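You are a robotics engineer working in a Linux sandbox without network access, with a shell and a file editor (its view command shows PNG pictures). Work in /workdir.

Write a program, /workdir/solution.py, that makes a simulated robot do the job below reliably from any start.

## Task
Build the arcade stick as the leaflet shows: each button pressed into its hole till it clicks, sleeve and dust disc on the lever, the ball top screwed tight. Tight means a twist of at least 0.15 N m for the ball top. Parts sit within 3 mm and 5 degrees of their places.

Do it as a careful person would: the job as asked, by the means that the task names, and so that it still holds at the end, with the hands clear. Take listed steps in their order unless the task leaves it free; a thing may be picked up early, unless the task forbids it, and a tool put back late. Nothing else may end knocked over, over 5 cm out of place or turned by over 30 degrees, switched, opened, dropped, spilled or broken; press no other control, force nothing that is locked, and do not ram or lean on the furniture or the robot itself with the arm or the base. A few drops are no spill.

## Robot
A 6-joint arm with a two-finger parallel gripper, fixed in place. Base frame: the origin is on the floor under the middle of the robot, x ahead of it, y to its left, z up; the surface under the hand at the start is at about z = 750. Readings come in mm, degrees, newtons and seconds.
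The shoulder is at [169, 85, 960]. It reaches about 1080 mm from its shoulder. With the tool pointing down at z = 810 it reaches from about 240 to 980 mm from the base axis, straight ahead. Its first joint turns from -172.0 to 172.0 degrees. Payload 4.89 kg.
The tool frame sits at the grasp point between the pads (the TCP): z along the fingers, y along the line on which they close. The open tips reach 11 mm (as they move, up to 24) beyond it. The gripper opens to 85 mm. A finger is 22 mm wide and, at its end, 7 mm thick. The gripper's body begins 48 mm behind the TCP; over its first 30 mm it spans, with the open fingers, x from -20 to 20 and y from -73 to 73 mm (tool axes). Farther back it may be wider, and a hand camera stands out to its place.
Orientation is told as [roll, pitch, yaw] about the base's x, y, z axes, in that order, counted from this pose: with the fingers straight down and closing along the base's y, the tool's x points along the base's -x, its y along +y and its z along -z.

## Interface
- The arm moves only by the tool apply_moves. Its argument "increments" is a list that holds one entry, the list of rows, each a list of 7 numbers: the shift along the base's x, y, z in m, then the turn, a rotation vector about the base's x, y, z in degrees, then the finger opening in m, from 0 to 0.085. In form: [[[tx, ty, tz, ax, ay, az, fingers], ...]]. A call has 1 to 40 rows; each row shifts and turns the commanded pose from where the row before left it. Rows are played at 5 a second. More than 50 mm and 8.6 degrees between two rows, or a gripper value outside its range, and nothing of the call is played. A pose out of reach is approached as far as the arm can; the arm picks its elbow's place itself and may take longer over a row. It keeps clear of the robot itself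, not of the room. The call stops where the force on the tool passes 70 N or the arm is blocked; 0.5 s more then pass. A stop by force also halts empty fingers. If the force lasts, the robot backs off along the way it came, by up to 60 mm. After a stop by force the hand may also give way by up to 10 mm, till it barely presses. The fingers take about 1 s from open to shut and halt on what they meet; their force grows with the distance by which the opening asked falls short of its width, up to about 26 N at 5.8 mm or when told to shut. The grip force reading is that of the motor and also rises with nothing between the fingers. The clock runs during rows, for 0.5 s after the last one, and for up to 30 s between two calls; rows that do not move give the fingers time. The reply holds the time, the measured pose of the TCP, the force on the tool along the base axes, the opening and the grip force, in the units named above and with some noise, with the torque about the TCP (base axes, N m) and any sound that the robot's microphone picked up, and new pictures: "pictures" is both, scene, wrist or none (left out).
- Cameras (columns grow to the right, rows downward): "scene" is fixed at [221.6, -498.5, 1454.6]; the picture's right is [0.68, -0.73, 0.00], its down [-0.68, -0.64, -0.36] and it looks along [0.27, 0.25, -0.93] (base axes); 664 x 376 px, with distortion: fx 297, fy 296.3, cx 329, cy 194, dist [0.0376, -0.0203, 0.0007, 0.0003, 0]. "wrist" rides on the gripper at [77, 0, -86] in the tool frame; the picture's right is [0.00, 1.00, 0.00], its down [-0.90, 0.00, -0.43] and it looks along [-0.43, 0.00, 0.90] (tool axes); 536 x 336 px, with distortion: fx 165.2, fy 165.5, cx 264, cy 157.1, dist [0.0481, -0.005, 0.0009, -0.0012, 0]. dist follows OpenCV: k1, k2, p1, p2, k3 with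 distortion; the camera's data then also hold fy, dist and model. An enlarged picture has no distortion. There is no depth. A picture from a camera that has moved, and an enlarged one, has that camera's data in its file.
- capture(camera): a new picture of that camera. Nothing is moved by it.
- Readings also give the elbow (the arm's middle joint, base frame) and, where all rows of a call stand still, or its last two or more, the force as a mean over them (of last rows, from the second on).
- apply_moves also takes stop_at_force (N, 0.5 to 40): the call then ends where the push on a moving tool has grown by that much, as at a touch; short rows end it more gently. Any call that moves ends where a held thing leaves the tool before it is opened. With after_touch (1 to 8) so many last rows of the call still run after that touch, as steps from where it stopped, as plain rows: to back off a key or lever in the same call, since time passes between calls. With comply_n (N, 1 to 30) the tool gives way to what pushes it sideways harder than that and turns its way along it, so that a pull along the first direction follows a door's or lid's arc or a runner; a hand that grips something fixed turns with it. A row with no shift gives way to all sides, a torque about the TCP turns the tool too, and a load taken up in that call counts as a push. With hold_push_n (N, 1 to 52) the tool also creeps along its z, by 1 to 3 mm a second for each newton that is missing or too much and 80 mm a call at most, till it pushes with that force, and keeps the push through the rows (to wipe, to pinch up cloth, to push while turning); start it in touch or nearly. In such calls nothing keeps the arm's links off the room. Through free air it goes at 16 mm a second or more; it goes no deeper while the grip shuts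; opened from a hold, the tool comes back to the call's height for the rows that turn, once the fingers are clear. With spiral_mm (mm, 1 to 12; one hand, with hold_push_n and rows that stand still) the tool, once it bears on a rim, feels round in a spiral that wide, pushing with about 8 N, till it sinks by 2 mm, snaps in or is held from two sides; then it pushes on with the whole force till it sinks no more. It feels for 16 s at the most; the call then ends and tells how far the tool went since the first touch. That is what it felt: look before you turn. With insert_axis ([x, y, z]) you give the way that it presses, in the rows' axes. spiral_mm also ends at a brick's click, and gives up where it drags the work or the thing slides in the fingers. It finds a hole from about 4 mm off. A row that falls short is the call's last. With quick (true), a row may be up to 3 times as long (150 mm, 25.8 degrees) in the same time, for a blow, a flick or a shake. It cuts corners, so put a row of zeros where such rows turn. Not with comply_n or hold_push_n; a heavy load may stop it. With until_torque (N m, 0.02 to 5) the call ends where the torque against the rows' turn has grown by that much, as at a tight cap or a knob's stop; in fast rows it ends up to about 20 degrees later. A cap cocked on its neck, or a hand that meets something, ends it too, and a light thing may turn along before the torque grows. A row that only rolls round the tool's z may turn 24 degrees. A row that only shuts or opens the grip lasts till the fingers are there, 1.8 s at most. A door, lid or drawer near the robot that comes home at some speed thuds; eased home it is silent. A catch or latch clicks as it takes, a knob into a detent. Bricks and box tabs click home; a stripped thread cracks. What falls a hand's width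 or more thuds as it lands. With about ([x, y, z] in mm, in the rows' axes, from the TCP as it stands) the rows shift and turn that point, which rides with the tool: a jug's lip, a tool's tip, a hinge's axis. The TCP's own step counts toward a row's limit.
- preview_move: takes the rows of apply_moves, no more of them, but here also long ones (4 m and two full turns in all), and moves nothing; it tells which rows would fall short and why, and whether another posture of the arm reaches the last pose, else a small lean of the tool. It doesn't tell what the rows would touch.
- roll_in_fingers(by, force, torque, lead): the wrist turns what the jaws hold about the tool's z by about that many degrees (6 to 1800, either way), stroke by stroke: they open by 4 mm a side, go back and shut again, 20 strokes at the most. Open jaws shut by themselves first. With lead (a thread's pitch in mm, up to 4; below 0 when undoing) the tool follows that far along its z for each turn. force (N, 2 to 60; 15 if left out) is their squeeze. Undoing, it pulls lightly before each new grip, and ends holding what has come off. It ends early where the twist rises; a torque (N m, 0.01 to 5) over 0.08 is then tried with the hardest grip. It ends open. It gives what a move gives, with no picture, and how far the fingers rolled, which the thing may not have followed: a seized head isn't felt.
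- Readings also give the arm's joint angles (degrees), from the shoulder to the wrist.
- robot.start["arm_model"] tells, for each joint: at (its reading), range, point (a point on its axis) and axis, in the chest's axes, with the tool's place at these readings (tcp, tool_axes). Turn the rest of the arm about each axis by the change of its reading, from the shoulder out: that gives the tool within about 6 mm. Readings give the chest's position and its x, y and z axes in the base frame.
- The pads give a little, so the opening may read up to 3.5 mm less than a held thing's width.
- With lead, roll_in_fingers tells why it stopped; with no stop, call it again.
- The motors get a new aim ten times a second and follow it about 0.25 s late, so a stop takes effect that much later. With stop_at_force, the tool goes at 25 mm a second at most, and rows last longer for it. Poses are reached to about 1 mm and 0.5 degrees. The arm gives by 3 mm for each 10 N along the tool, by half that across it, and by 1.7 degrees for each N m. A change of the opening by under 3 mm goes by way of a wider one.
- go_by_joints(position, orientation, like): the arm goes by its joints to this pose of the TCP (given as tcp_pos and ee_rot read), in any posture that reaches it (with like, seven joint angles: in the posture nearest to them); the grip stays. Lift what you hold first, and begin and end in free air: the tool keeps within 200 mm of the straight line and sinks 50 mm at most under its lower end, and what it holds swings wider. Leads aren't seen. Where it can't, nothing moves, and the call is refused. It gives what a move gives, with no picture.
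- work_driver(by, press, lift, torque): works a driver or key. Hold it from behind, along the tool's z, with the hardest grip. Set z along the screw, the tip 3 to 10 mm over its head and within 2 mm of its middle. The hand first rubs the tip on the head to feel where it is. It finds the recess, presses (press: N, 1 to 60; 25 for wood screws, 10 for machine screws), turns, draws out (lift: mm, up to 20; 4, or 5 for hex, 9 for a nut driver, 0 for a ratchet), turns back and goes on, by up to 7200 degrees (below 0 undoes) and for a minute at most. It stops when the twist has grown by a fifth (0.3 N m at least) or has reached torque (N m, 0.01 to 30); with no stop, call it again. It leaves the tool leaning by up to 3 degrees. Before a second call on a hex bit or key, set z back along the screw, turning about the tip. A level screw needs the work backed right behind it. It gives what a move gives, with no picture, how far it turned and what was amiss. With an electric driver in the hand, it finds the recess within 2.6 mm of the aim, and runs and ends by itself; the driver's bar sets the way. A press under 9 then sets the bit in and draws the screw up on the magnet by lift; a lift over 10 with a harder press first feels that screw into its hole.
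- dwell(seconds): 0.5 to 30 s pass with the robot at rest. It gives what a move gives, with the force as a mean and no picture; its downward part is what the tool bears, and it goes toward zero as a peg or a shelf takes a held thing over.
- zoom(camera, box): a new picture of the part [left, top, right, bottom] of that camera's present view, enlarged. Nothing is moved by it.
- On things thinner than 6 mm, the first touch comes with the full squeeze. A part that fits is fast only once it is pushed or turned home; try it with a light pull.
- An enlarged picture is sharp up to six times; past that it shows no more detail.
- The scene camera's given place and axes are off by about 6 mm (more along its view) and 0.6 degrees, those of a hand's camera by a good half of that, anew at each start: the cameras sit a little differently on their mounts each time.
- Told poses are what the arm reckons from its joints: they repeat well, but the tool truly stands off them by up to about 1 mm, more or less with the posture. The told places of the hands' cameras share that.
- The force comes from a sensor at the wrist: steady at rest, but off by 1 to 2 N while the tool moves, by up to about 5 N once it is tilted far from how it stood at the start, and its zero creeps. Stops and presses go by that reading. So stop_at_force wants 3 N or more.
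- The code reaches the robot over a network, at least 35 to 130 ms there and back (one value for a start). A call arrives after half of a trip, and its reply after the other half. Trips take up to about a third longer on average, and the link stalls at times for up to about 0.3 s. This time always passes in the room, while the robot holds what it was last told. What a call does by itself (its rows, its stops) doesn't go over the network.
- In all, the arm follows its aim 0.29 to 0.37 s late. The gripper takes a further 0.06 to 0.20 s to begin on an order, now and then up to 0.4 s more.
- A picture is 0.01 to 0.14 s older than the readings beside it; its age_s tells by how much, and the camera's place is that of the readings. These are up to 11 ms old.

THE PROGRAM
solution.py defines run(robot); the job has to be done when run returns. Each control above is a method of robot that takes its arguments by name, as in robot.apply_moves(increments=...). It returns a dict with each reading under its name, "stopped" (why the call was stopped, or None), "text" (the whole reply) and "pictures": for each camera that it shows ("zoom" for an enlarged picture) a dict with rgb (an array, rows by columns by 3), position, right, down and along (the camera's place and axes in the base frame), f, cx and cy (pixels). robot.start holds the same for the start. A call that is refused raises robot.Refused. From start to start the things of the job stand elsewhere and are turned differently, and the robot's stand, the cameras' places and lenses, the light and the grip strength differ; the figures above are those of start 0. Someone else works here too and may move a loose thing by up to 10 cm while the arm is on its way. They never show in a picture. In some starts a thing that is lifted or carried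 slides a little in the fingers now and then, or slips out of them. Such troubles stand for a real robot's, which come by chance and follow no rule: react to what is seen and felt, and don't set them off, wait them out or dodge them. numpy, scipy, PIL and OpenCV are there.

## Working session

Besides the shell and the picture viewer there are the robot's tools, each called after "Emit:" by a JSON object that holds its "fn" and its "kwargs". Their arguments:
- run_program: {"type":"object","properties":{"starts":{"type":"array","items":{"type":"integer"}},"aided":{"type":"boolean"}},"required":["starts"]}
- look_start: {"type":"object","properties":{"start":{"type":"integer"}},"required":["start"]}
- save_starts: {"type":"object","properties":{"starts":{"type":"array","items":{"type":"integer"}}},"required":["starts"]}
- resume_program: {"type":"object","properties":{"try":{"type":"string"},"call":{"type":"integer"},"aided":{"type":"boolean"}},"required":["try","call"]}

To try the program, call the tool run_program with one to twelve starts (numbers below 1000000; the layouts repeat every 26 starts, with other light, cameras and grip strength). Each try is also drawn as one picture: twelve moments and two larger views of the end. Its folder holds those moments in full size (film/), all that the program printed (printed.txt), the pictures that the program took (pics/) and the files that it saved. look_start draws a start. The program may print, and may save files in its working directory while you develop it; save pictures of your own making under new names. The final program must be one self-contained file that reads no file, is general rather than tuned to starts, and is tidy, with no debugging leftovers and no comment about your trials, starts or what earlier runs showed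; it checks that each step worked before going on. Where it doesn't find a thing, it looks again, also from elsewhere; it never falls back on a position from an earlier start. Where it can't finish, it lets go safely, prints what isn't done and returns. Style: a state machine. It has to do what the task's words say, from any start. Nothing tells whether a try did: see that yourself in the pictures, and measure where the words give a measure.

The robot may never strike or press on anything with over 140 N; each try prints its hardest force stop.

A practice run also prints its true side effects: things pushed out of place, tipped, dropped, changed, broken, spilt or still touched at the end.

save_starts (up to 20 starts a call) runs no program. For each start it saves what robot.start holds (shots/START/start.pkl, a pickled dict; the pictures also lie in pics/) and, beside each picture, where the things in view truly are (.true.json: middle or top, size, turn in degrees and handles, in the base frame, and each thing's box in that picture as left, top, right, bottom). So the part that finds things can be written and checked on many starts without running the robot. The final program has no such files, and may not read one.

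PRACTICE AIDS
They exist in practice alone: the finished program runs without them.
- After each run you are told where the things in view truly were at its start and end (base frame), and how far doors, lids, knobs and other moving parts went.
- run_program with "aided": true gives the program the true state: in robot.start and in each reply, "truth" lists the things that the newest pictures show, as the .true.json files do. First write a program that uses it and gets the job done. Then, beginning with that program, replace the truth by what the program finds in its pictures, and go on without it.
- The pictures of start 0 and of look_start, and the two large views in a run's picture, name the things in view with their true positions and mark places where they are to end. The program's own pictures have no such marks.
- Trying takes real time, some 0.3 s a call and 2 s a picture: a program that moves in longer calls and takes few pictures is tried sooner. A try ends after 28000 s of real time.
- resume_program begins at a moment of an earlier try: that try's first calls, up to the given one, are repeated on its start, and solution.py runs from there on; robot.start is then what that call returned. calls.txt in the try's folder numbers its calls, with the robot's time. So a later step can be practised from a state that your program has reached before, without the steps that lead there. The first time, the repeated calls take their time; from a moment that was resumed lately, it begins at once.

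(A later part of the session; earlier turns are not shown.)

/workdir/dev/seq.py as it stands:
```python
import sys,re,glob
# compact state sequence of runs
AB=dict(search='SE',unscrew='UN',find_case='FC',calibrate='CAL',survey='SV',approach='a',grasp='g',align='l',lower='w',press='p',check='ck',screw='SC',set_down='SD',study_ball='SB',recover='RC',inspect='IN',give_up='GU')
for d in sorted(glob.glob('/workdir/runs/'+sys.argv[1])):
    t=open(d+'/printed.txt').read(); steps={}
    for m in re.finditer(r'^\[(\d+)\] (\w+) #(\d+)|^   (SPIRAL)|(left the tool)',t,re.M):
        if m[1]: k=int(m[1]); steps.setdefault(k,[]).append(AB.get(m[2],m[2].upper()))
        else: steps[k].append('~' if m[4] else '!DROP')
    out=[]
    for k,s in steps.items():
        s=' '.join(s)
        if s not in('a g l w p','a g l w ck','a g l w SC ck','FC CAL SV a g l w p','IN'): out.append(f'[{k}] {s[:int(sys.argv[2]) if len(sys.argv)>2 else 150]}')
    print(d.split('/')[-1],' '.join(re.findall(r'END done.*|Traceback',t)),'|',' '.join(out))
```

Emit:
{"fn": "run_program", "kwargs": {"starts": [31,32,33,53], "aided": true}}

```text
start 31: the program ran to its end; ended at 1479 s after 664 calls; force stops 0; side effects: none; picture: runs/022_start31/film.png
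truly, at the start (base frame, mm): arcade stick case middle [534.0, 320.0, 792.0], turned -169.0 degrees; lever sleeve middle [603.0, 508.0, 762.0], turned -164.0 degrees; dust disc middle [832.0, 263.0, 764.0], turned -83.0 degrees; blue arcade button middle [760.0, 318.0, 766.0], turned -95.0 degrees; red arcade button middle [849.0, 621.0, 766.0], turned -1.0 degrees; yellow arcade button middle [824.0, 566.0, 766.0], turned 3.0 degrees; green arcade button middle [768.0, 661.0, 766.0], turned 16.0 degrees; red arcade button middle [763.0, 253.0, 766.0], turned 41.0 degrees; yellow arcade button middle [742.0, 393.0, 766.0], turned -15.0 degrees; green arcade button middle [721.0, 455.0, 766.0], turned -85.0 degrees; blue arcade button middle [803.0, 497.0, 766.0], turned -179.0 degrees; small white button middle [798.0, 373.0, 764.0], turned -91.0 degrees; small white button middle [646.0, 494.0, 764.0], turned -27.0 degrees; ball top middle [839.0, 206.0, 772.0], turned -83.0 degrees; thumb nut middle [575.0, 179.0, 756.0], turned -90.0 degrees; thumb nut middle [575.0, 129.0, 756.0], turned -90.0 degrees
truly, at the end (base frame, mm): arcade stick case middle [534.0, 320.0, 792.0], turned -169.0 degrees; lever sleeve middle [608.0, 338.0, 812.0], turned -162.0 degrees; dust disc middle [608.0, 338.0, 801.0], turned -70.0 degrees; blue arcade button middle [760.0, 318.0, 766.0], turned -95.0 degrees; red arcade button middle [849.0, 621.0, 766.0], turned -1.0 degrees; yellow arcade button middle [824.0, 566.0, 766.0], turned 3.0 degrees; green arcade button middle [768.0, 661.0, 766.0], turned 16.0 degrees; red arcade button middle [763.0, 253.0, 766.0], turned 41.0 degrees; yellow arcade button middle [742.0, 393.0, 766.0], turned -15.0 degrees; green arcade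 button middle [721.0, 455.0, 766.0], turned -85.0 degrees; blue arcade button middle [803.0, 497.0, 766.0], turned -179.0 degrees; small white button middle [798.0, 373.0, 764.0], turned -91.0 degrees; small white button middle [646.0, 494.0, 764.0], turned -27.0 degrees; ball top middle [608.0, 339.0, 842.0], turned -149.0 degrees; thumb nut middle [575.0, 179.0, 756.0], turned -90.0 degrees; thumb nut middle [625.0, 179.0, 756.0], turned -90.0 degrees

start 32: the program ran to its end; ended at 1659 s after 865 calls; force stops 0; side effects: none; picture: runs/022_start32/film.png
truly, at the start (base frame, mm): arcade stick case middle [433.0, 527.0, 792.0], turned -44.0 degrees; lever sleeve middle [624.0, 652.0, 762.0], turned -84.0 degrees; dust disc middle [644.0, 589.0, 764.0], turned -45.0 degrees; blue arcade button middle [587.0, 558.0, 766.0], turned -139.0 degrees; red arcade button middle [261.0, 691.0, 766.0], turned -3.0 degrees; yellow arcade button middle [373.0, 712.0, 766.0], turned -172.0 degrees; green arcade button middle [441.0, 795.0, 766.0], turned 62.0 degrees; red arcade button middle [513.0, 661.0, 766.0], turned -177.0 degrees; yellow arcade button middle [585.0, 678.0, 766.0], turned -21.0 degrees; green arcade button middle [314.0, 641.0, 766.0], turned -112.0 degrees; blue arcade button middle [454.0, 706.0, 766.0], turned -157.0 degrees; small white button middle [519.0, 739.0, 764.0], turned 20.0 degrees; small white button middle [341.0, 779.0, 764.0], turned -124.0 degrees; ball top middle [669.0, 502.0, 767.0], turned 43.0 degrees; thumb nut middle [563.0, 321.0, 756.0], turned -45.0 degrees; thumb nut middle [528.0, 356.0, 756.0], turned -45.0 degrees
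truly, at the end (base frame, mm): arcade stick case middle [433.0, 527.0, 792.0], turned -44.0 degrees; lever sleeve middle [375.0, 577.0, 812.0], turned -99.0 degrees; dust disc middle [374.0, 576.0, 801.0], turned -115.0 degrees; blue arcade button middle [586.0, 557.0, 766.0], turned -139.0 degrees; red arcade button middle [261.0, 691.0, 766.0], turned -3.0 degrees; yellow arcade button middle [373.0, 712.0, 766.0], turned -172.0 degrees; green arcade button middle [441.0, 795.0, 766.0], turned 62.0 degrees; red arcade button middle [545.0, 704.0, 766.0], turned -179.0 degrees; yellow arcade button middle [585.0, 678.0, 766.0], turned -21.0 degrees; green arcade button middle [324.0, 629.0, 766.0], turned -111.0 degrees; blue arcade button middle [454.0, 706.0, 766.0], turned -157.0 degrees; small white button middle [519.0, 739.0, 764.0], turned 20.0 degrees; small white button middle [341.0, 779.0, 764.0], turned -124.0 degrees; ball top middle [531.0, 594.0, 767.0], turned -141.0 degrees; lever parts holder middle [643.0, 582.0, 757.0], turned -48.0 degrees; round cell middle [645.0, 463.0, 764.0], turned 135.0 degrees

start 33: the program ran to its end; ended at 1765 s after 767 calls; force stops 0; side effects: none; picture: runs/022_start33/film.png
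truly, at the start (base frame, mm): arcade stick case middle [452.0, 363.0, 792.0], turned 82.0 degrees; lever sleeve middle [643.0, 372.0, 762.0], turned -42.0 degrees; dust disc middle [738.0, 330.0, 764.0], turned -84.0 degrees; blue arcade button middle [595.0, 433.0, 766.0], turned 85.0 degrees; red arcade button middle [534.0, 537.0, 766.0], turned 53.0 degrees; yellow arcade button middle [719.0, 681.0, 766.0], turned -102.0 degrees; green arcade button middle [662.0, 482.0, 766.0], turned 24.0 degrees; red arcade button middle [702.0, 424.0, 766.0], turned 89.0 degrees; yellow arcade button middle [664.0, 305.0, 766.0], turned 114.0 degrees; green arcade button middle [702.0, 545.0, 766.0], turned 107.0 degrees; blue arcade button middle [513.0, 670.0, 766.0], turned 31.0 degrees; small white button middle [509.0, 595.0, 764.0], turned -151.0 degrees; small white button middle [594.0, 293.0, 764.0], turned -143.0 degrees; ball top middle [743.0, 273.0, 772.0], turned -84.0 degrees
truly, at the end (base frame, mm): arcade stick case middle [452.0, 363.0, 792.0], turned 82.0 degrees; dust disc middle [446.0, 287.0, 801.0], turned -112.0 degrees; blue arcade button middle [595.0, 433.0, 766.0], turned 85.0 degrees; red arcade button middle [534.0, 537.0, 766.0], turned 53.0 degrees; yellow arcade button middle [719.0, 681.0, 766.0], turned -102.0 degrees; green arcade button middle [662.0, 482.0, 766.0], turned 24.0 degrees; red arcade button middle [701.0, 427.0, 766.0], turned 57.0 degrees; yellow arcade button middle [663.0, 303.0, 766.0], turned 113.0 degrees; green arcade button middle [702.0, 545.0, 766.0], turned 107.0 degrees; blue arcade button middle [513.0, 670.0, 766.0], turned 31.0 degrees; small white button middle [509.0, 595.0, 764.0], turned -151.0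 degrees; small white button middle [645.0, 253.0, 764.0], turned -147.0 degrees; ball top middle [446.0, 288.0, 842.0], turned -71.0 degrees; thumb nut middle [475.0, 179.0, 756.0], turned -90.0 degrees; thumb nut middle [525.0, 179.0, 756.0], turned -90.0 degrees; round cell middle [596.0, 171.0, 764.0], turned -90.0 degrees

start 53: the program ran to its end; ended at 960 s after 423 calls; force stops 0; side effects: none; picture: runs/022_start53/film.png
truly, at the start (base frame, mm): arcade stick case middle [335.0, -473.0, 792.0], turned -87.0 degrees; lever sleeve middle [343.0, -726.0, 762.0], turned -114.0 degrees; dust disc middle [261.0, -772.0, 764.0], turned 180.0 degrees; blue arcade button middle [315.0, -650.0, 766.0], turned -174.0 degrees; red arcade button middle [675.0, -722.0, 766.0], turned -60.0 degrees; yellow arcade button middle [546.0, -774.0, 766.0], turned 13.0 degrees; green arcade button middle [483.0, -687.0, 766.0], turned 131.0 degrees; red arcade button middle [274.0, -706.0, 766.0], turned 13.0 degrees; yellow arcade button middle [397.0, -655.0, 766.0], turned 2.0 degrees; green arcade button middle [441.0, -775.0, 766.0], turned 22.0 degrees; blue arcade button middle [606.0, -663.0, 766.0], turned 71.0 degrees; small white button middle [474.0, -499.0, 764.0], turned -76.0 degrees; small white button middle [399.0, -718.0, 764.0], turned 52.0 degrees; ball top middle [151.0, -755.0, 766.0], turned 47.0 degrees
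truly, at the end (base frame, mm): arcade stick case middle [335.0, -473.0, 792.0], turned -87.0 degrees; dust disc middle [327.0, -396.0, 801.0], turned -176.0 degrees; blue arcade button middle [315.0, -650.0, 766.0], turned -174.0 degrees; red arcade button middle [675.0, -722.0, 766.0], turned -60.0 degrees; yellow arcade button middle [546.0, -774.0, 766.0], turned 13.0 degrees; green arcade button middle [483.0, -687.0, 766.0], turned 131.0 degrees; red arcade button middle [274.0, -706.0, 766.0], turned 13.0 degrees; yellow arcade button middle [397.0, -655.0, 766.0], turned 2.0 degrees; green arcade button middle [441.0, -775.0, 766.0], turned 22.0 degrees; blue arcade button middle [606.0, -663.0, 766.0], turned 71.0 degrees; small white button middle [474.0, -499.0, 764.0], turned -76.0 degrees; small white button middle [399.0, -718.0, 764.0], turned 52.0 degrees; ball top middle [327.0, -397.0, 842.0], turned 115.0 degrees; thumb nut middle [179.0, -525.0, 756.0], turned 180.0 degrees; thumb nut middle [179.0, -575.0, 756.0], turned 180.0 degrees; round cell middle [171.0, -646.0, 764.0], turned -180.0 degrees
```

```bash
cd /workdir; python3 dev/seq.py '022*'; grep -h SHORT runs/022*/printed.txt | cut -c1-140 | head
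```

```text
022_start31 END done 13 calls 664 pics 219 t 1478.9 | [0] FC CAL SV [10] a SE a g l !DROP RC ck SE a g l w ck [11] a g l !DROP RC ck SE a a g a SE a SE a SE SV a SE a SE a g a g a g l w ck [12] a g SD SB a g l !DROP RC ck SE a g SD SB a g SD SB a g l w ~ l w ~ SD SB a g SD SB a g l w SC ck
022_start32 END done 12 calls 865 pics 208 t 1658.9 | [0] FC CAL SV [10] a g l !DROP RC ck SE a g l w ck [11] a g l !DROP RC ck SE a a g a g a g a g a g a a g a a a a g a SE a g l w ~ ck [12] a g SD SB a g l !DROP RC ck SE a a g SD SB SE a g SD SB SE a g SD SB SE a g SD SB SE a g SD SB SE a g SD SB SE a g SD SB SE a g SD SB SE a g SD SB SE 
022_start33 END done 13 calls 767 pics 336 t 1765.3 | [0] FC CAL SV [10] a g l !DROP RC ck SE a g l w ck [11] a g l !DROP RC ck SE a SE a SE SV a SE a SE a SE SV a SE a g a SE a g l w ck [12] a g SD SB a g l !DROP RC ck SE a a g SD SB a g SD SB a g l w SC ck
022_start53 END done 13 calls 423 pics 90 t 959.6 | [0] FC CAL SV [10] a g l !DROP RC ck SE a g l w ck [11] a g l !DROP RC ck SE a g l w ck [12] a a g a g a g SD SB a g SD SB a g l !DROP RC ck SE a g SD SB a g SD SB a g SD SB a g l FC l w SC ck
```

```bash
cd /workdir; f(){ sed -n "/$2/,\$p" runs/022_start$1/printed.txt | grep -vE "fit_case|search_case|fit_outline|find_pose.*s0\.[0-4]|find_pose.*s-|^\[1.\] (check|recover|find_case)|^    \[|^\[1.\] approach" | cut -c1-135 | head -$3; }; echo == 32 ball; f 32 '\[12\] search' 26; echo == 32 disc; f 32 '\[11\] search' 30
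```

```text
== 32 ball
[12] search #297 t=562 pic=70
      find_pose pic108 x2 ball[ 46.7 558.  766.1]t0b0s0.66 -> ball[ 50.2 558.  768.2]t0b0s0.82
      measure ball[ 48.3 558.1 766.1]t179b128s0.86
      measure ball[ 48.  558.  766.2]t178b-6s0.92
    grasp(c193.0 yaw164lean36 [-6.5  0.  17.6] w35)
[12] grasp #374 t=670 pic=111
    hold [-6.9  0.  16.9] up-lean -142 -50.0 w 33.5 
[12] set_down #378 t=679 pic=111
   #382 appl p=[355.9 660.3 795.9] w=33.5 F=[-1.8 -0.5  0.8] row 21: TOUCH 
    at [355.8 660.2 840.7] yaw-46lean-50
[12] study_ball #384 t=698 pic=111
      measure ball[355.7 665.9 766.2]t0b0s0.68
      measure ball[355.3 665.9 766.2]t0b0s0.65
      measure ball[355.1 665.8 766.2]t0b0s0.89
      measure ball[355.6 667.2 766.1]t0b0s0.93
      measure None
[12] search #409 t=751 pic=116
      find_pose pic118 x2 ball[355.6 667.1 766.1]t0b0s0.71 -> ball[355.5 666.1 765.8]t0b0s0.82
      measure ball[355.  665.6 766.1]t0b0s0.80
    grasp(c11.6 yaw90lean-0 [ 6.5  0.  16.5] w35)
[12] grasp #420 t=767 pic=120
    hold [ 6.5 -0.  16.9] up-lean -0 -0.0 w 34.0 
[12] set_down #426 t=779 pic=120
   #430 appl p=[531.7 598.9 783. ] w=34.0 F=[-0.8 -0.8  0.4] row 13: TOUCH 
    at [531.7 598.7 828. ] yaw80lean-0
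[12] study_ball #432 t=793 pic=120
== 32 disc
[11] search #109 t=195 pic=38
      find_pose pic40 x2 disc[589.6 604.7 750.4]t0b0s0.80 -> disc[588.1 604.6 753.8]t16b-161s0.81
      measure disc[588.1 604.4 754.7]t13b-136s0.90
      measure disc[588.1 604.6 754. ]t11b-137s0.94
    grasp(c0.2 yaw50lean-0 [-1.1  0.  17.4] w38)
[11] grasp #120 t=216 pic=43
   #122 appl p=[587.2 603.5 775.9] w=50.0 F=[-0.8  0.   0.3] row 10: TOUCH 
      measure disc[588.1 604.4 754.2]t11b-137s0.84
    grasp(c7.4 yaw91lean-0 [-0.6  0.  17.4] w38)
[11] grasp #129 t=234 pic=44
   #131 appl p=[587.9 604.4 775.9] w=50.0 F=[-0.3 -0.1  0.1] row 9: TOUCH 
      measure disc[588.7 604.3 754.1]t11b-138s0.91
    grasp(c12.2 yaw-113lean8 [ 2.2  0.  17.6] w38)
[11] grasp #138 t=255 pic=45
   #140 appl p=[589.3 605.  777.2] w=50.0 F=[-0.7 -0.8  0.3] row 10: TOUCH 
      measure disc[588.8 604.6 754.2]t11b-140s0.87
    grasp(c15.8 yaw-48lean-0 [ 0.   0.  17.4] w38)
[11] grasp #147 t=273 pic=46
   #152 appl p=[588.8 604.1 784.6] w=50.0 F=[-1.1 -0.4  1. ] row 8: TOUCH 
      measure disc[588.4 604.6 754.2]t11b-137s0.84
    grasp(c24.7 yaw148lean-0 [ 6.5  0.  18.9] w38)
[11] grasp #159 t=298 pic=47
      measure disc[587.1 598.9 754.1]t11b-141s0.78
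      measure disc[586.9 599.3 754.2]t12b-139s0.80
    grasp(c23.8 yaw135lean-0 [ 0.1  0.  19.4] w38)
[11] grasp #172 t=320 pic=49
   #174 appl p=[586.9 599.5 784.8] w=50.0 F=[-1.1 -0.4  1.1] row 8: TOUCH 
      measure disc[587.  599.3 755.5]t16b-159s0.81
      measure disc[586.9 598.9 756. ]t17b-107s0.75
      measure disc[587.5 599.7 754.2]t11b-151s0.94
```

```bash
cd /workdir && f(){ sed -n "/$2/,\$p" runs/022_start$1/printed.txt | grep -vE "fit_case|search_case|fit_outline|find_pose.*s0\.[0-4]|find_pose.*s-|^\[1.\] (check|recover|find_case)|^    \[|^\[1.\] approach" | cut -c1-135 | head -$3; }; echo == 31 disc; f 31 '\[11\] search' 34; echo == 33 disc; f 33 '\[11\] search' 28
```

```text
== 31 disc
[11] search #120 t=212 pic=42
      find_pose pic44 x2 disc[816.  271.1 750.6]t0b0s0.54 -> disc[812.7 271.3 761. ]t29b-173s0.88
      measure disc[812.6 271.  761.2]t35b-166s0.97
      measure disc[812.  270.6 762.2]t39b-163s0.89
    grasp(c0.0 yaw14lean-0 [-2.7  0.  17.4] w38)
[11] grasp #131 t=236 pic=47
      measure None
[11] search #138 t=247 pic=48
      find_pose pic50 x2 disc[792.5 277.4 750.6]t0b0s0.50 -> disc[793.9 277.5 751. ]t14b-174s0.72
[11] search #144 t=254 pic=51
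      find_pose pic53 x2 disc[794.2 277.1 750.6]t0b0s0.69 -> disc[793.8 277.3 751. ]t13b169s0.72
[11] search #149 t=266 pic=54
[11] survey #279 t=580 pic=133
    red0.77 yellow0.75 blue0.75 blue0.74 yellow0.74 green0.74 green0.73 white0.72 white0.70 ball0.92
[11] search #329 t=660 pic=161
      find_pose pic164 x2 disc[794.4 277.8 750.6]t0b0s0.54 -> disc[793.3 277.7 751.8]t12b-178s0.55
[11] search #336 t=670 pic=165
      find_pose pic167 x2 disc[793.4 277.8 750.6]t0b0s0.63 -> disc[793.2 277.5 752.3]t12b173s0.71
      measure disc[792.9 277.3 753.5]t9b-168s0.79
    grasp(c4.0 yaw-7lean-0 [ 6.5  0.  18.9] w38)
[11] grasp #346 t=694 pic=169
   #349 appl p=[799.2 276.4 774.9] w=50.3 F=[ 0.4 -0.4  0.8] row 9: TOUCH 
      measure disc[793.  277.3 753.7]t9b-174s0.76
    grasp(c13.5 yaw84lean-0 [ 6.5  0.  18.9] w38)
[11] grasp #356 t=714 pic=170
   #358 appl p=[793.2 284.2 783.1] w=50.3 F=[ 0.5 -0.4  1.1] row 7: TOUCH 
      measure disc[793.2 277.3 753.7]t9b-152s0.90
    grasp(c14.0 yaw6lean-8 [-2.1  0.  19.5] w38)
[11] grasp #365 t=731 pic=171
    hold [-2.  -0.  19.7] up-lean -17 None w 37.1 
[11] align #369 t=740 pic=171
      find_held d=[-0.2  1.1  0. ] turn=0.0 share=0.80
    hold [-2.2  1.1 19.7] up-lean -17 None w 37.1 [yaw36lean-17, 6.52]
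[11] lower #374 t=745 pic=173
== 33 disc
[11] search #96 t=172 pic=30
      find_pose pic33 x2 disc[728.5 403.7 750.8]t0b0s0.93 -> disc[728.4 403.9 752.2]t0b43s0.72
      measure None
[11] search #109 t=204 pic=35
      find_pose pic37 x2 disc[729.  404.1 750.8]t0b0s0.75 -> disc[729.8 404.9 749.5]t3b-166s0.66
[11] search #117 t=214 pic=38
[11] survey #268 t=596 pic=131
    green0.75 red0.75 blue0.74 yellow0.74 red0.73 green0.73 yellow0.71 white0.71 blue0.70 white0.69 ball0.86
[11] search #318 t=675 pic=159
      find_pose pic162 x2 disc[729.  405.2 750.8]t0b0s0.71 -> disc[731.4 405.7 748.1]t3b-180s0.53
[11] search #325 t=686 pic=163
      find_pose pic165 x2 disc[729.2 404.4 750.8]t0b0s0.68 -> disc[728.9 404.6 752.2]t0b-12s0.68
      measure None
[11] search #335 t=710 pic=167
[11] survey #493 t=1090 pic=262
    red0.75 green0.74 blue0.74 yellow0.73 red0.73 yellow0.73 white0.73 green0.71 blue0.70 white0.69 ball0.89
[11] search #543 t=1176 pic=290
      find_pose pic293 x2 disc[729.6 405.4 750.8]t0b0s0.74 -> disc[727.9 404.7 752.4]t1b12s0.73
      measure disc[730.  404.4 750.8]t0b0s0.74
    grasp(c2.1 yaw-18lean-0 [ 0.   0.  19.4] w38)
[11] grasp #554 t=1200 pic=295
   #560 appl p=[730.3 404.5 784.8] w=50.3 F=[0.6 0.3 0.9] row 11: TOUCH 
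      measure None
[11] search #567 t=1223 pic=296
      find_pose pic298 x2 disc[729.4 403.6 750.8]t0b0s0.75 -> disc[729.9 404.6 750. ]t2b-162s0.69
      measure disc[728.9 404.4 750.8]t0b0s0.76
    grasp(c34.8 yaw120lean36 [10.4  0.  21.6] w38)
[11] grasp #579 t=1251 pic=300
```

```bash
cd /workdir && wc -l src/*.py && cat dev/build.sh && cat src/a_head.py src/b_arm.py
```

```text
   46 src/a_head.py
  205 src/b_arm.py
  110 src/c_view.py
  180 src/d_case.py
  340 src/e_parts.py
  235 src/f_plan.py
  590 src/g_job.py
 1706 total
#!/bin/bash
cd /workdir; cat src/*.py > dev/sol.py; python3 -m pyflakes dev/sol.py 2>/dev/null
if [ "$1" = t ]; then (cat dev/sol.py; sed "s/@DROP@/(${2:-0,0})/" dev/trace.py) > solution.py; fi
if [ "$1" = f ]; then cp dev/sol.py solution.py; fi
"""Builds the arcade stick: buttons, lever sleeve, dust disc and ball top, in the leaflet's order.

Lengths are in mm, angles in degrees, forces in N; places are in the robot's base frame.
"""
import colorsys
from collections import Counter
from dataclasses import dataclass, replace
from enum import Enum, auto
from functools import cached_property

import cv2
import numpy as np
from scipy.ndimage import gaussian_filter1d, maximum_filter
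from scipy.optimize import least_squares
from scipy.spatial import ConvexHull
from scipy.spatial.transform import Rotation

UP = np.array([0.0, 0.0, 1.0])
TABLE_Z = 750.0

# The case, in its own frame: x along it away from the lever, y towards the white buttons.
CASE_HALF = np.array([120.0, 80.0])
CASE_HEIGHT = 50.0
LEVER = np.array([-76.0, -4.0])
SHAFT_HEIGHT = 25.0
LEVER_HEIGHT = 34.0
LEVER_RING = 27.0
STRIPE_Y = -58.0
SEAT = 1.7
BUTTON_TOP = 7.5
BALL_SEAT = 41.2
UPRIGHT = 12.0
GAP = 12.0
TIGHT = 0.25
THREAD_PITCH = 1.0

# The leaflet's steps: which part goes where.
STEPS = [
    ("white", (20, 60)), ("white", (56, 60)),
    ("green", (92, 15)), ("yellow", (56, 22)), ("red", (20, 22)), ("blue", (-16, 10)),
    ("blue", (92, -23)), ("green", (56, -16)), ("yellow", (20, -16)), ("red", (-16, -28)),
    ("sleeve", LEVER), ("disc", LEVER), ("ball", LEVER),
]
HOLES = np.array([place for _, place in STEPS[:10]], float)
HOLE_RADII = np.array([12.0] * 2 + [15.0] * 8)


# ---------------------------------------------------------------- geometry

def unit(v):
    return v / np.maximum(np.linalg.norm(v, axis=-1, keepdims=True), 1e-9)


def turn(vector):
    """The rotation matrix of a rotation vector in degrees."""
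    return Rotation.from_rotvec(vector, degrees=True).as_matrix()


def heading(angle):
    a = np.radians(angle)
    return np.stack([np.cos(a), np.sin(a), np.zeros_like(a)], -1)


def bearing(v):
    return np.degrees(np.arctan2(v[..., 1], v[..., 0]))


def wrap(angle):
    return (angle + 180.0) % 360.0 - 180.0


def angle_between(a, b):
    return np.degrees(np.arccos(np.clip(np.sum(unit(a) * unit(b), -1), -1, 1)))


def swing(a, b):
    """The shortest rotation vector that takes direction a to direction b."""
    return unit(np.cross(a, b)) * angle_between(a, b)


def at_height(point, z):
    return np.array([point[0], point[1], z], float)


def box_points(xs, ys, zs):
    return np.stack(np.meshgrid(xs, ys, zs), -1).reshape(-1, 3)


FINGERS_DOWN = np.diag([-1.0, 1.0, -1.0])


def attitude(yaw, lean=0.0):
    """Tool axes at a yaw, the fingers leaning towards that yaw about their closing line."""
    return turn(UP * yaw) @ turn([0.0, -lean, 0.0]) @ FINGERS_DOWN


def attitudes(yaws, leans):
    return np.array([attitude(yaw, lean) for lean in leans for yaw in yaws])


def tilt_and_yaw(axes):
    tilt = swing(-UP, axes[:, 2])
    return tilt, bearing(-(turn(-tilt) @ axes)[:, 0])


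# ---------------------------------------------------------------- the arm

def tip_length(opening):
    """How far the finger tips reach beyond the TCP."""
    return float(np.interp(opening, [0, 14, 33, 48, 60, 72, 85], [23.8, 24.2, 23, 21.1, 18.7, 15.4, 10.8]))


class Interrupted(Exception):
    """A move through free air ended early, or what the fingers held has shifted or gone."""


class Arm:
    """Moves the tool along straight lines and keeps the latest readings."""

    STRETCH = 0.978
    ROLL_LIMIT = 170.0

    def __init__(self, robot):
        self.robot = robot
        self.note(robot.start)
        self.opening = min(self.width, 85.0)
        self.clamped = 0.0
        model = robot.start["arm_model"]
        point = np.array(model["point"]) + robot.start["chest position"]
        side = np.array(model["axis"][1])
        flat = point - np.outer((point - point[0]) @ side, side)
        self.shoulder = point[0]
        self.offset = (point[5] - point[0]) @ side
        self.span = np.linalg.norm(flat[3] - flat[1]) + np.linalg.norm(flat[4] - flat[3])
        self.wrist_link = np.linalg.norm(point[6, :2] - point[5, :2])
        self.hand_length = point[5, 2] - self.position[2]

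    def note(self, reply):
        self.reply = reply
        self.position = np.array(reply["tcp_pos"], float)
        self.axes = Rotation.from_euler("xyz", reply["ee_rot"], degrees=True).as_matrix() @ FINGERS_DOWN
        self.width = reply["grip_width"]
        self.stopped = reply["stopped"]
        self.short = "out of reach" in reply["text"]
        return reply

    def heard(self, *sounds):
        lines = [line for line in self.reply["text"].splitlines() if line.startswith("heard")]
        return any(sound in line for sound in sounds for line in lines)

    def posture(self, position, axes):
        """For tool poses: the share of its length that the arm is stretched to, and the last joint's angle."""
        x, z = axes[..., 0], axes[..., 2]
        wrist = position - self.hand_length * z - self.shoulder
        distance = np.maximum(np.linalg.norm(wrist[..., :2], axis=-1), self.offset + 1)
        swivel = bearing(wrist) - np.degrees(np.arcsin(self.offset / distance))
        link = unit(np.cross(z, heading(swivel + 90)))
        forearm_end = wrist - self.wrist_link * link
        stretch = np.hypot(np.sum(forearm_end * heading(swivel), -1), forearm_end[..., 2]) / self.span
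        roll = np.degrees(np.arctan2(np.sum(np.cross(x, link) * z, -1), -np.sum(link * x, -1)))
        return stretch, roll

    def reaches(self, position, axes):
        stretch, roll = self.posture(position, axes)
        return (stretch < self.STRETCH) & (stretch > 0.25) & (np.abs(roll) < self.ROLL_LIMIT)

    def outward(self, point):
        """The yaw at which the last joint stands in the middle of its range."""
        wrist = np.asarray(point)[:2] - self.shoulder[:2]
        return bearing(wrist) - np.degrees(np.arcsin(self.offset / max(np.linalg.norm(wrist), 200.0)))

    def _path(self, position, axes, step):
        (tilt0, yaw0), (tilt1, yaw1) = tilt_and_yaw(self.axes), tilt_and_yaw(axes)
        rolled = self.posture(position, axes)[1] - self.posture(self.position, self.axes)[1]
        expected = wrap(self.outward(position) - self.outward(self.position)) - rolled
        yawed = expected + wrap(yaw1 - yaw0 - expected)
        angle = np.hypot(yawed, np.linalg.norm(tilt1 - tilt0))
        count = int(np.ceil(max(np.linalg.norm(position - self.position) / step, angle / 7.0, 1)))
        paces = np.ones(count) if count < 4 else np.r_[0.35, 0.7, np.ones(count - 2), 0.7, 0.35]
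        shares = np.r_[0, np.cumsum(paces)] / paces.sum()
        return [(self.position + s * (position - self.position),
                 turn(tilt0 + s * (tilt1 - tilt0)) @ attitude(yaw0 + s * yawed)) for s in shares]

    def _play(self, rows, **options):
        """Plays rows of a shift and a turn; tells whether nothing stopped them."""
        rows = [np.r_[row[:3] / 1000, row[3:], self.opening / 1000].tolist() for row in np.array(rows, float)]
        for first in range(0, len(rows), 40):
            self.note(self.robot.apply_moves(increments=[rows[first:first + 40]], **options))
            if self.width < self.clamped - 2.5:
                self.clamped = 0.0
                raise Interrupted
            if self.stopped or self.short:
                break
        return not self.stopped

    def go(self, position=None, axes=None, opening=None, step=30.0, rest=0, **options):
        """Goes straight to a pose; tells whether nothing stopped it."""
        position = self.position if position is None else np.asarray(position, float)
        axes = self.axes if axes is None else axes
        if opening is not None:
            self.opening = float(opening)
        path = self._path(position, axes, step)
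        rows = [np.r_[p1 - p0, Rotation.from_matrix(a1 @ a0.T).as_rotvec(degrees=True)]
                for (p0, a0), (p1, a1) in zip(path, path[1:])]
        return self._play(rows + [np.zeros(6)] * rest, **options)

    def swing_towards(self, target):
        """Turns the whole arm a little towards a target; tells whether that was called for and went well."""
        angle = np.clip(wrap(bearing(target - self.shoulder) - bearing(self.position - self.shoulder)), -8, 8)
        position = self.shoulder + turn(UP * angle) @ (self.position - self.shoulder)
        return abs(angle) > 3 and self.go(position, turn(UP * angle) @ self.axes, stop_at_force=8.0) and not self.short

    def place_of(self, point):
        """Where a point that is given in tool axes is."""
        return self.position + self.axes @ point

    def finger_blocks(self):
        """The fingers as boxes (middle, axes, half sizes); the pads close a little over what they hold."""
        return [(self.place_of([0, side * (self.width / 2 + 4), tip_length(self.width) - 25]), self.axes,
                 np.array([11.0, 5.2, 25.0])) for side in (-1, 1)]

    def centre(self, point, target, tolerance=0.3):
        """Brings a point of the tool right over a target. The hand bobs meanwhile, or its joints would stick."""
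        for _ in range(8):
            miss = at_height(target - self.place_of(point), 0)
            if np.linalg.norm(miss) < tolerance:
                break
            self._play([np.r_[miss / 2 + 2 * UP, 0, 0, 0], np.r_[miss / 2 - 2 * UP, 0, 0, 0], np.zeros(6)])

    def feel(self, height, force, step):
        """Goes slowly straight down to a height; tells whether it touched something on the way."""
        return not self.go(at_height(self.position, height), step=step, stop_at_force=force)

    def spiral(self, width, force):
        """Feels round for the way down that a held part has just missed."""
        self._play(np.zeros((3, 6)), hold_push_n=force, spiral_mm=width, insert_axis=[0, 0, -1])

    def clamp(self, opening=0.0):
        """Closes the fingers on something, and from now on watches that they stay as wide."""
        self.clamped = 0.0
        self.go(opening=opening, rest=2 * bool(opening))
        self.clamped = self.width

    def release(self, opening):
        self.clamped = 0.0
        self.go(opening=opening)

    def roll(self, by, torque):
        """Turns what is between the fingers along its thread."""
        self.note(self.robot.roll_in_fingers(by=by, force=20, torque=torque, lead=np.sign(by) * THREAD_PITCH))
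        self.opening, self.clamped = self.width, 0.0
```

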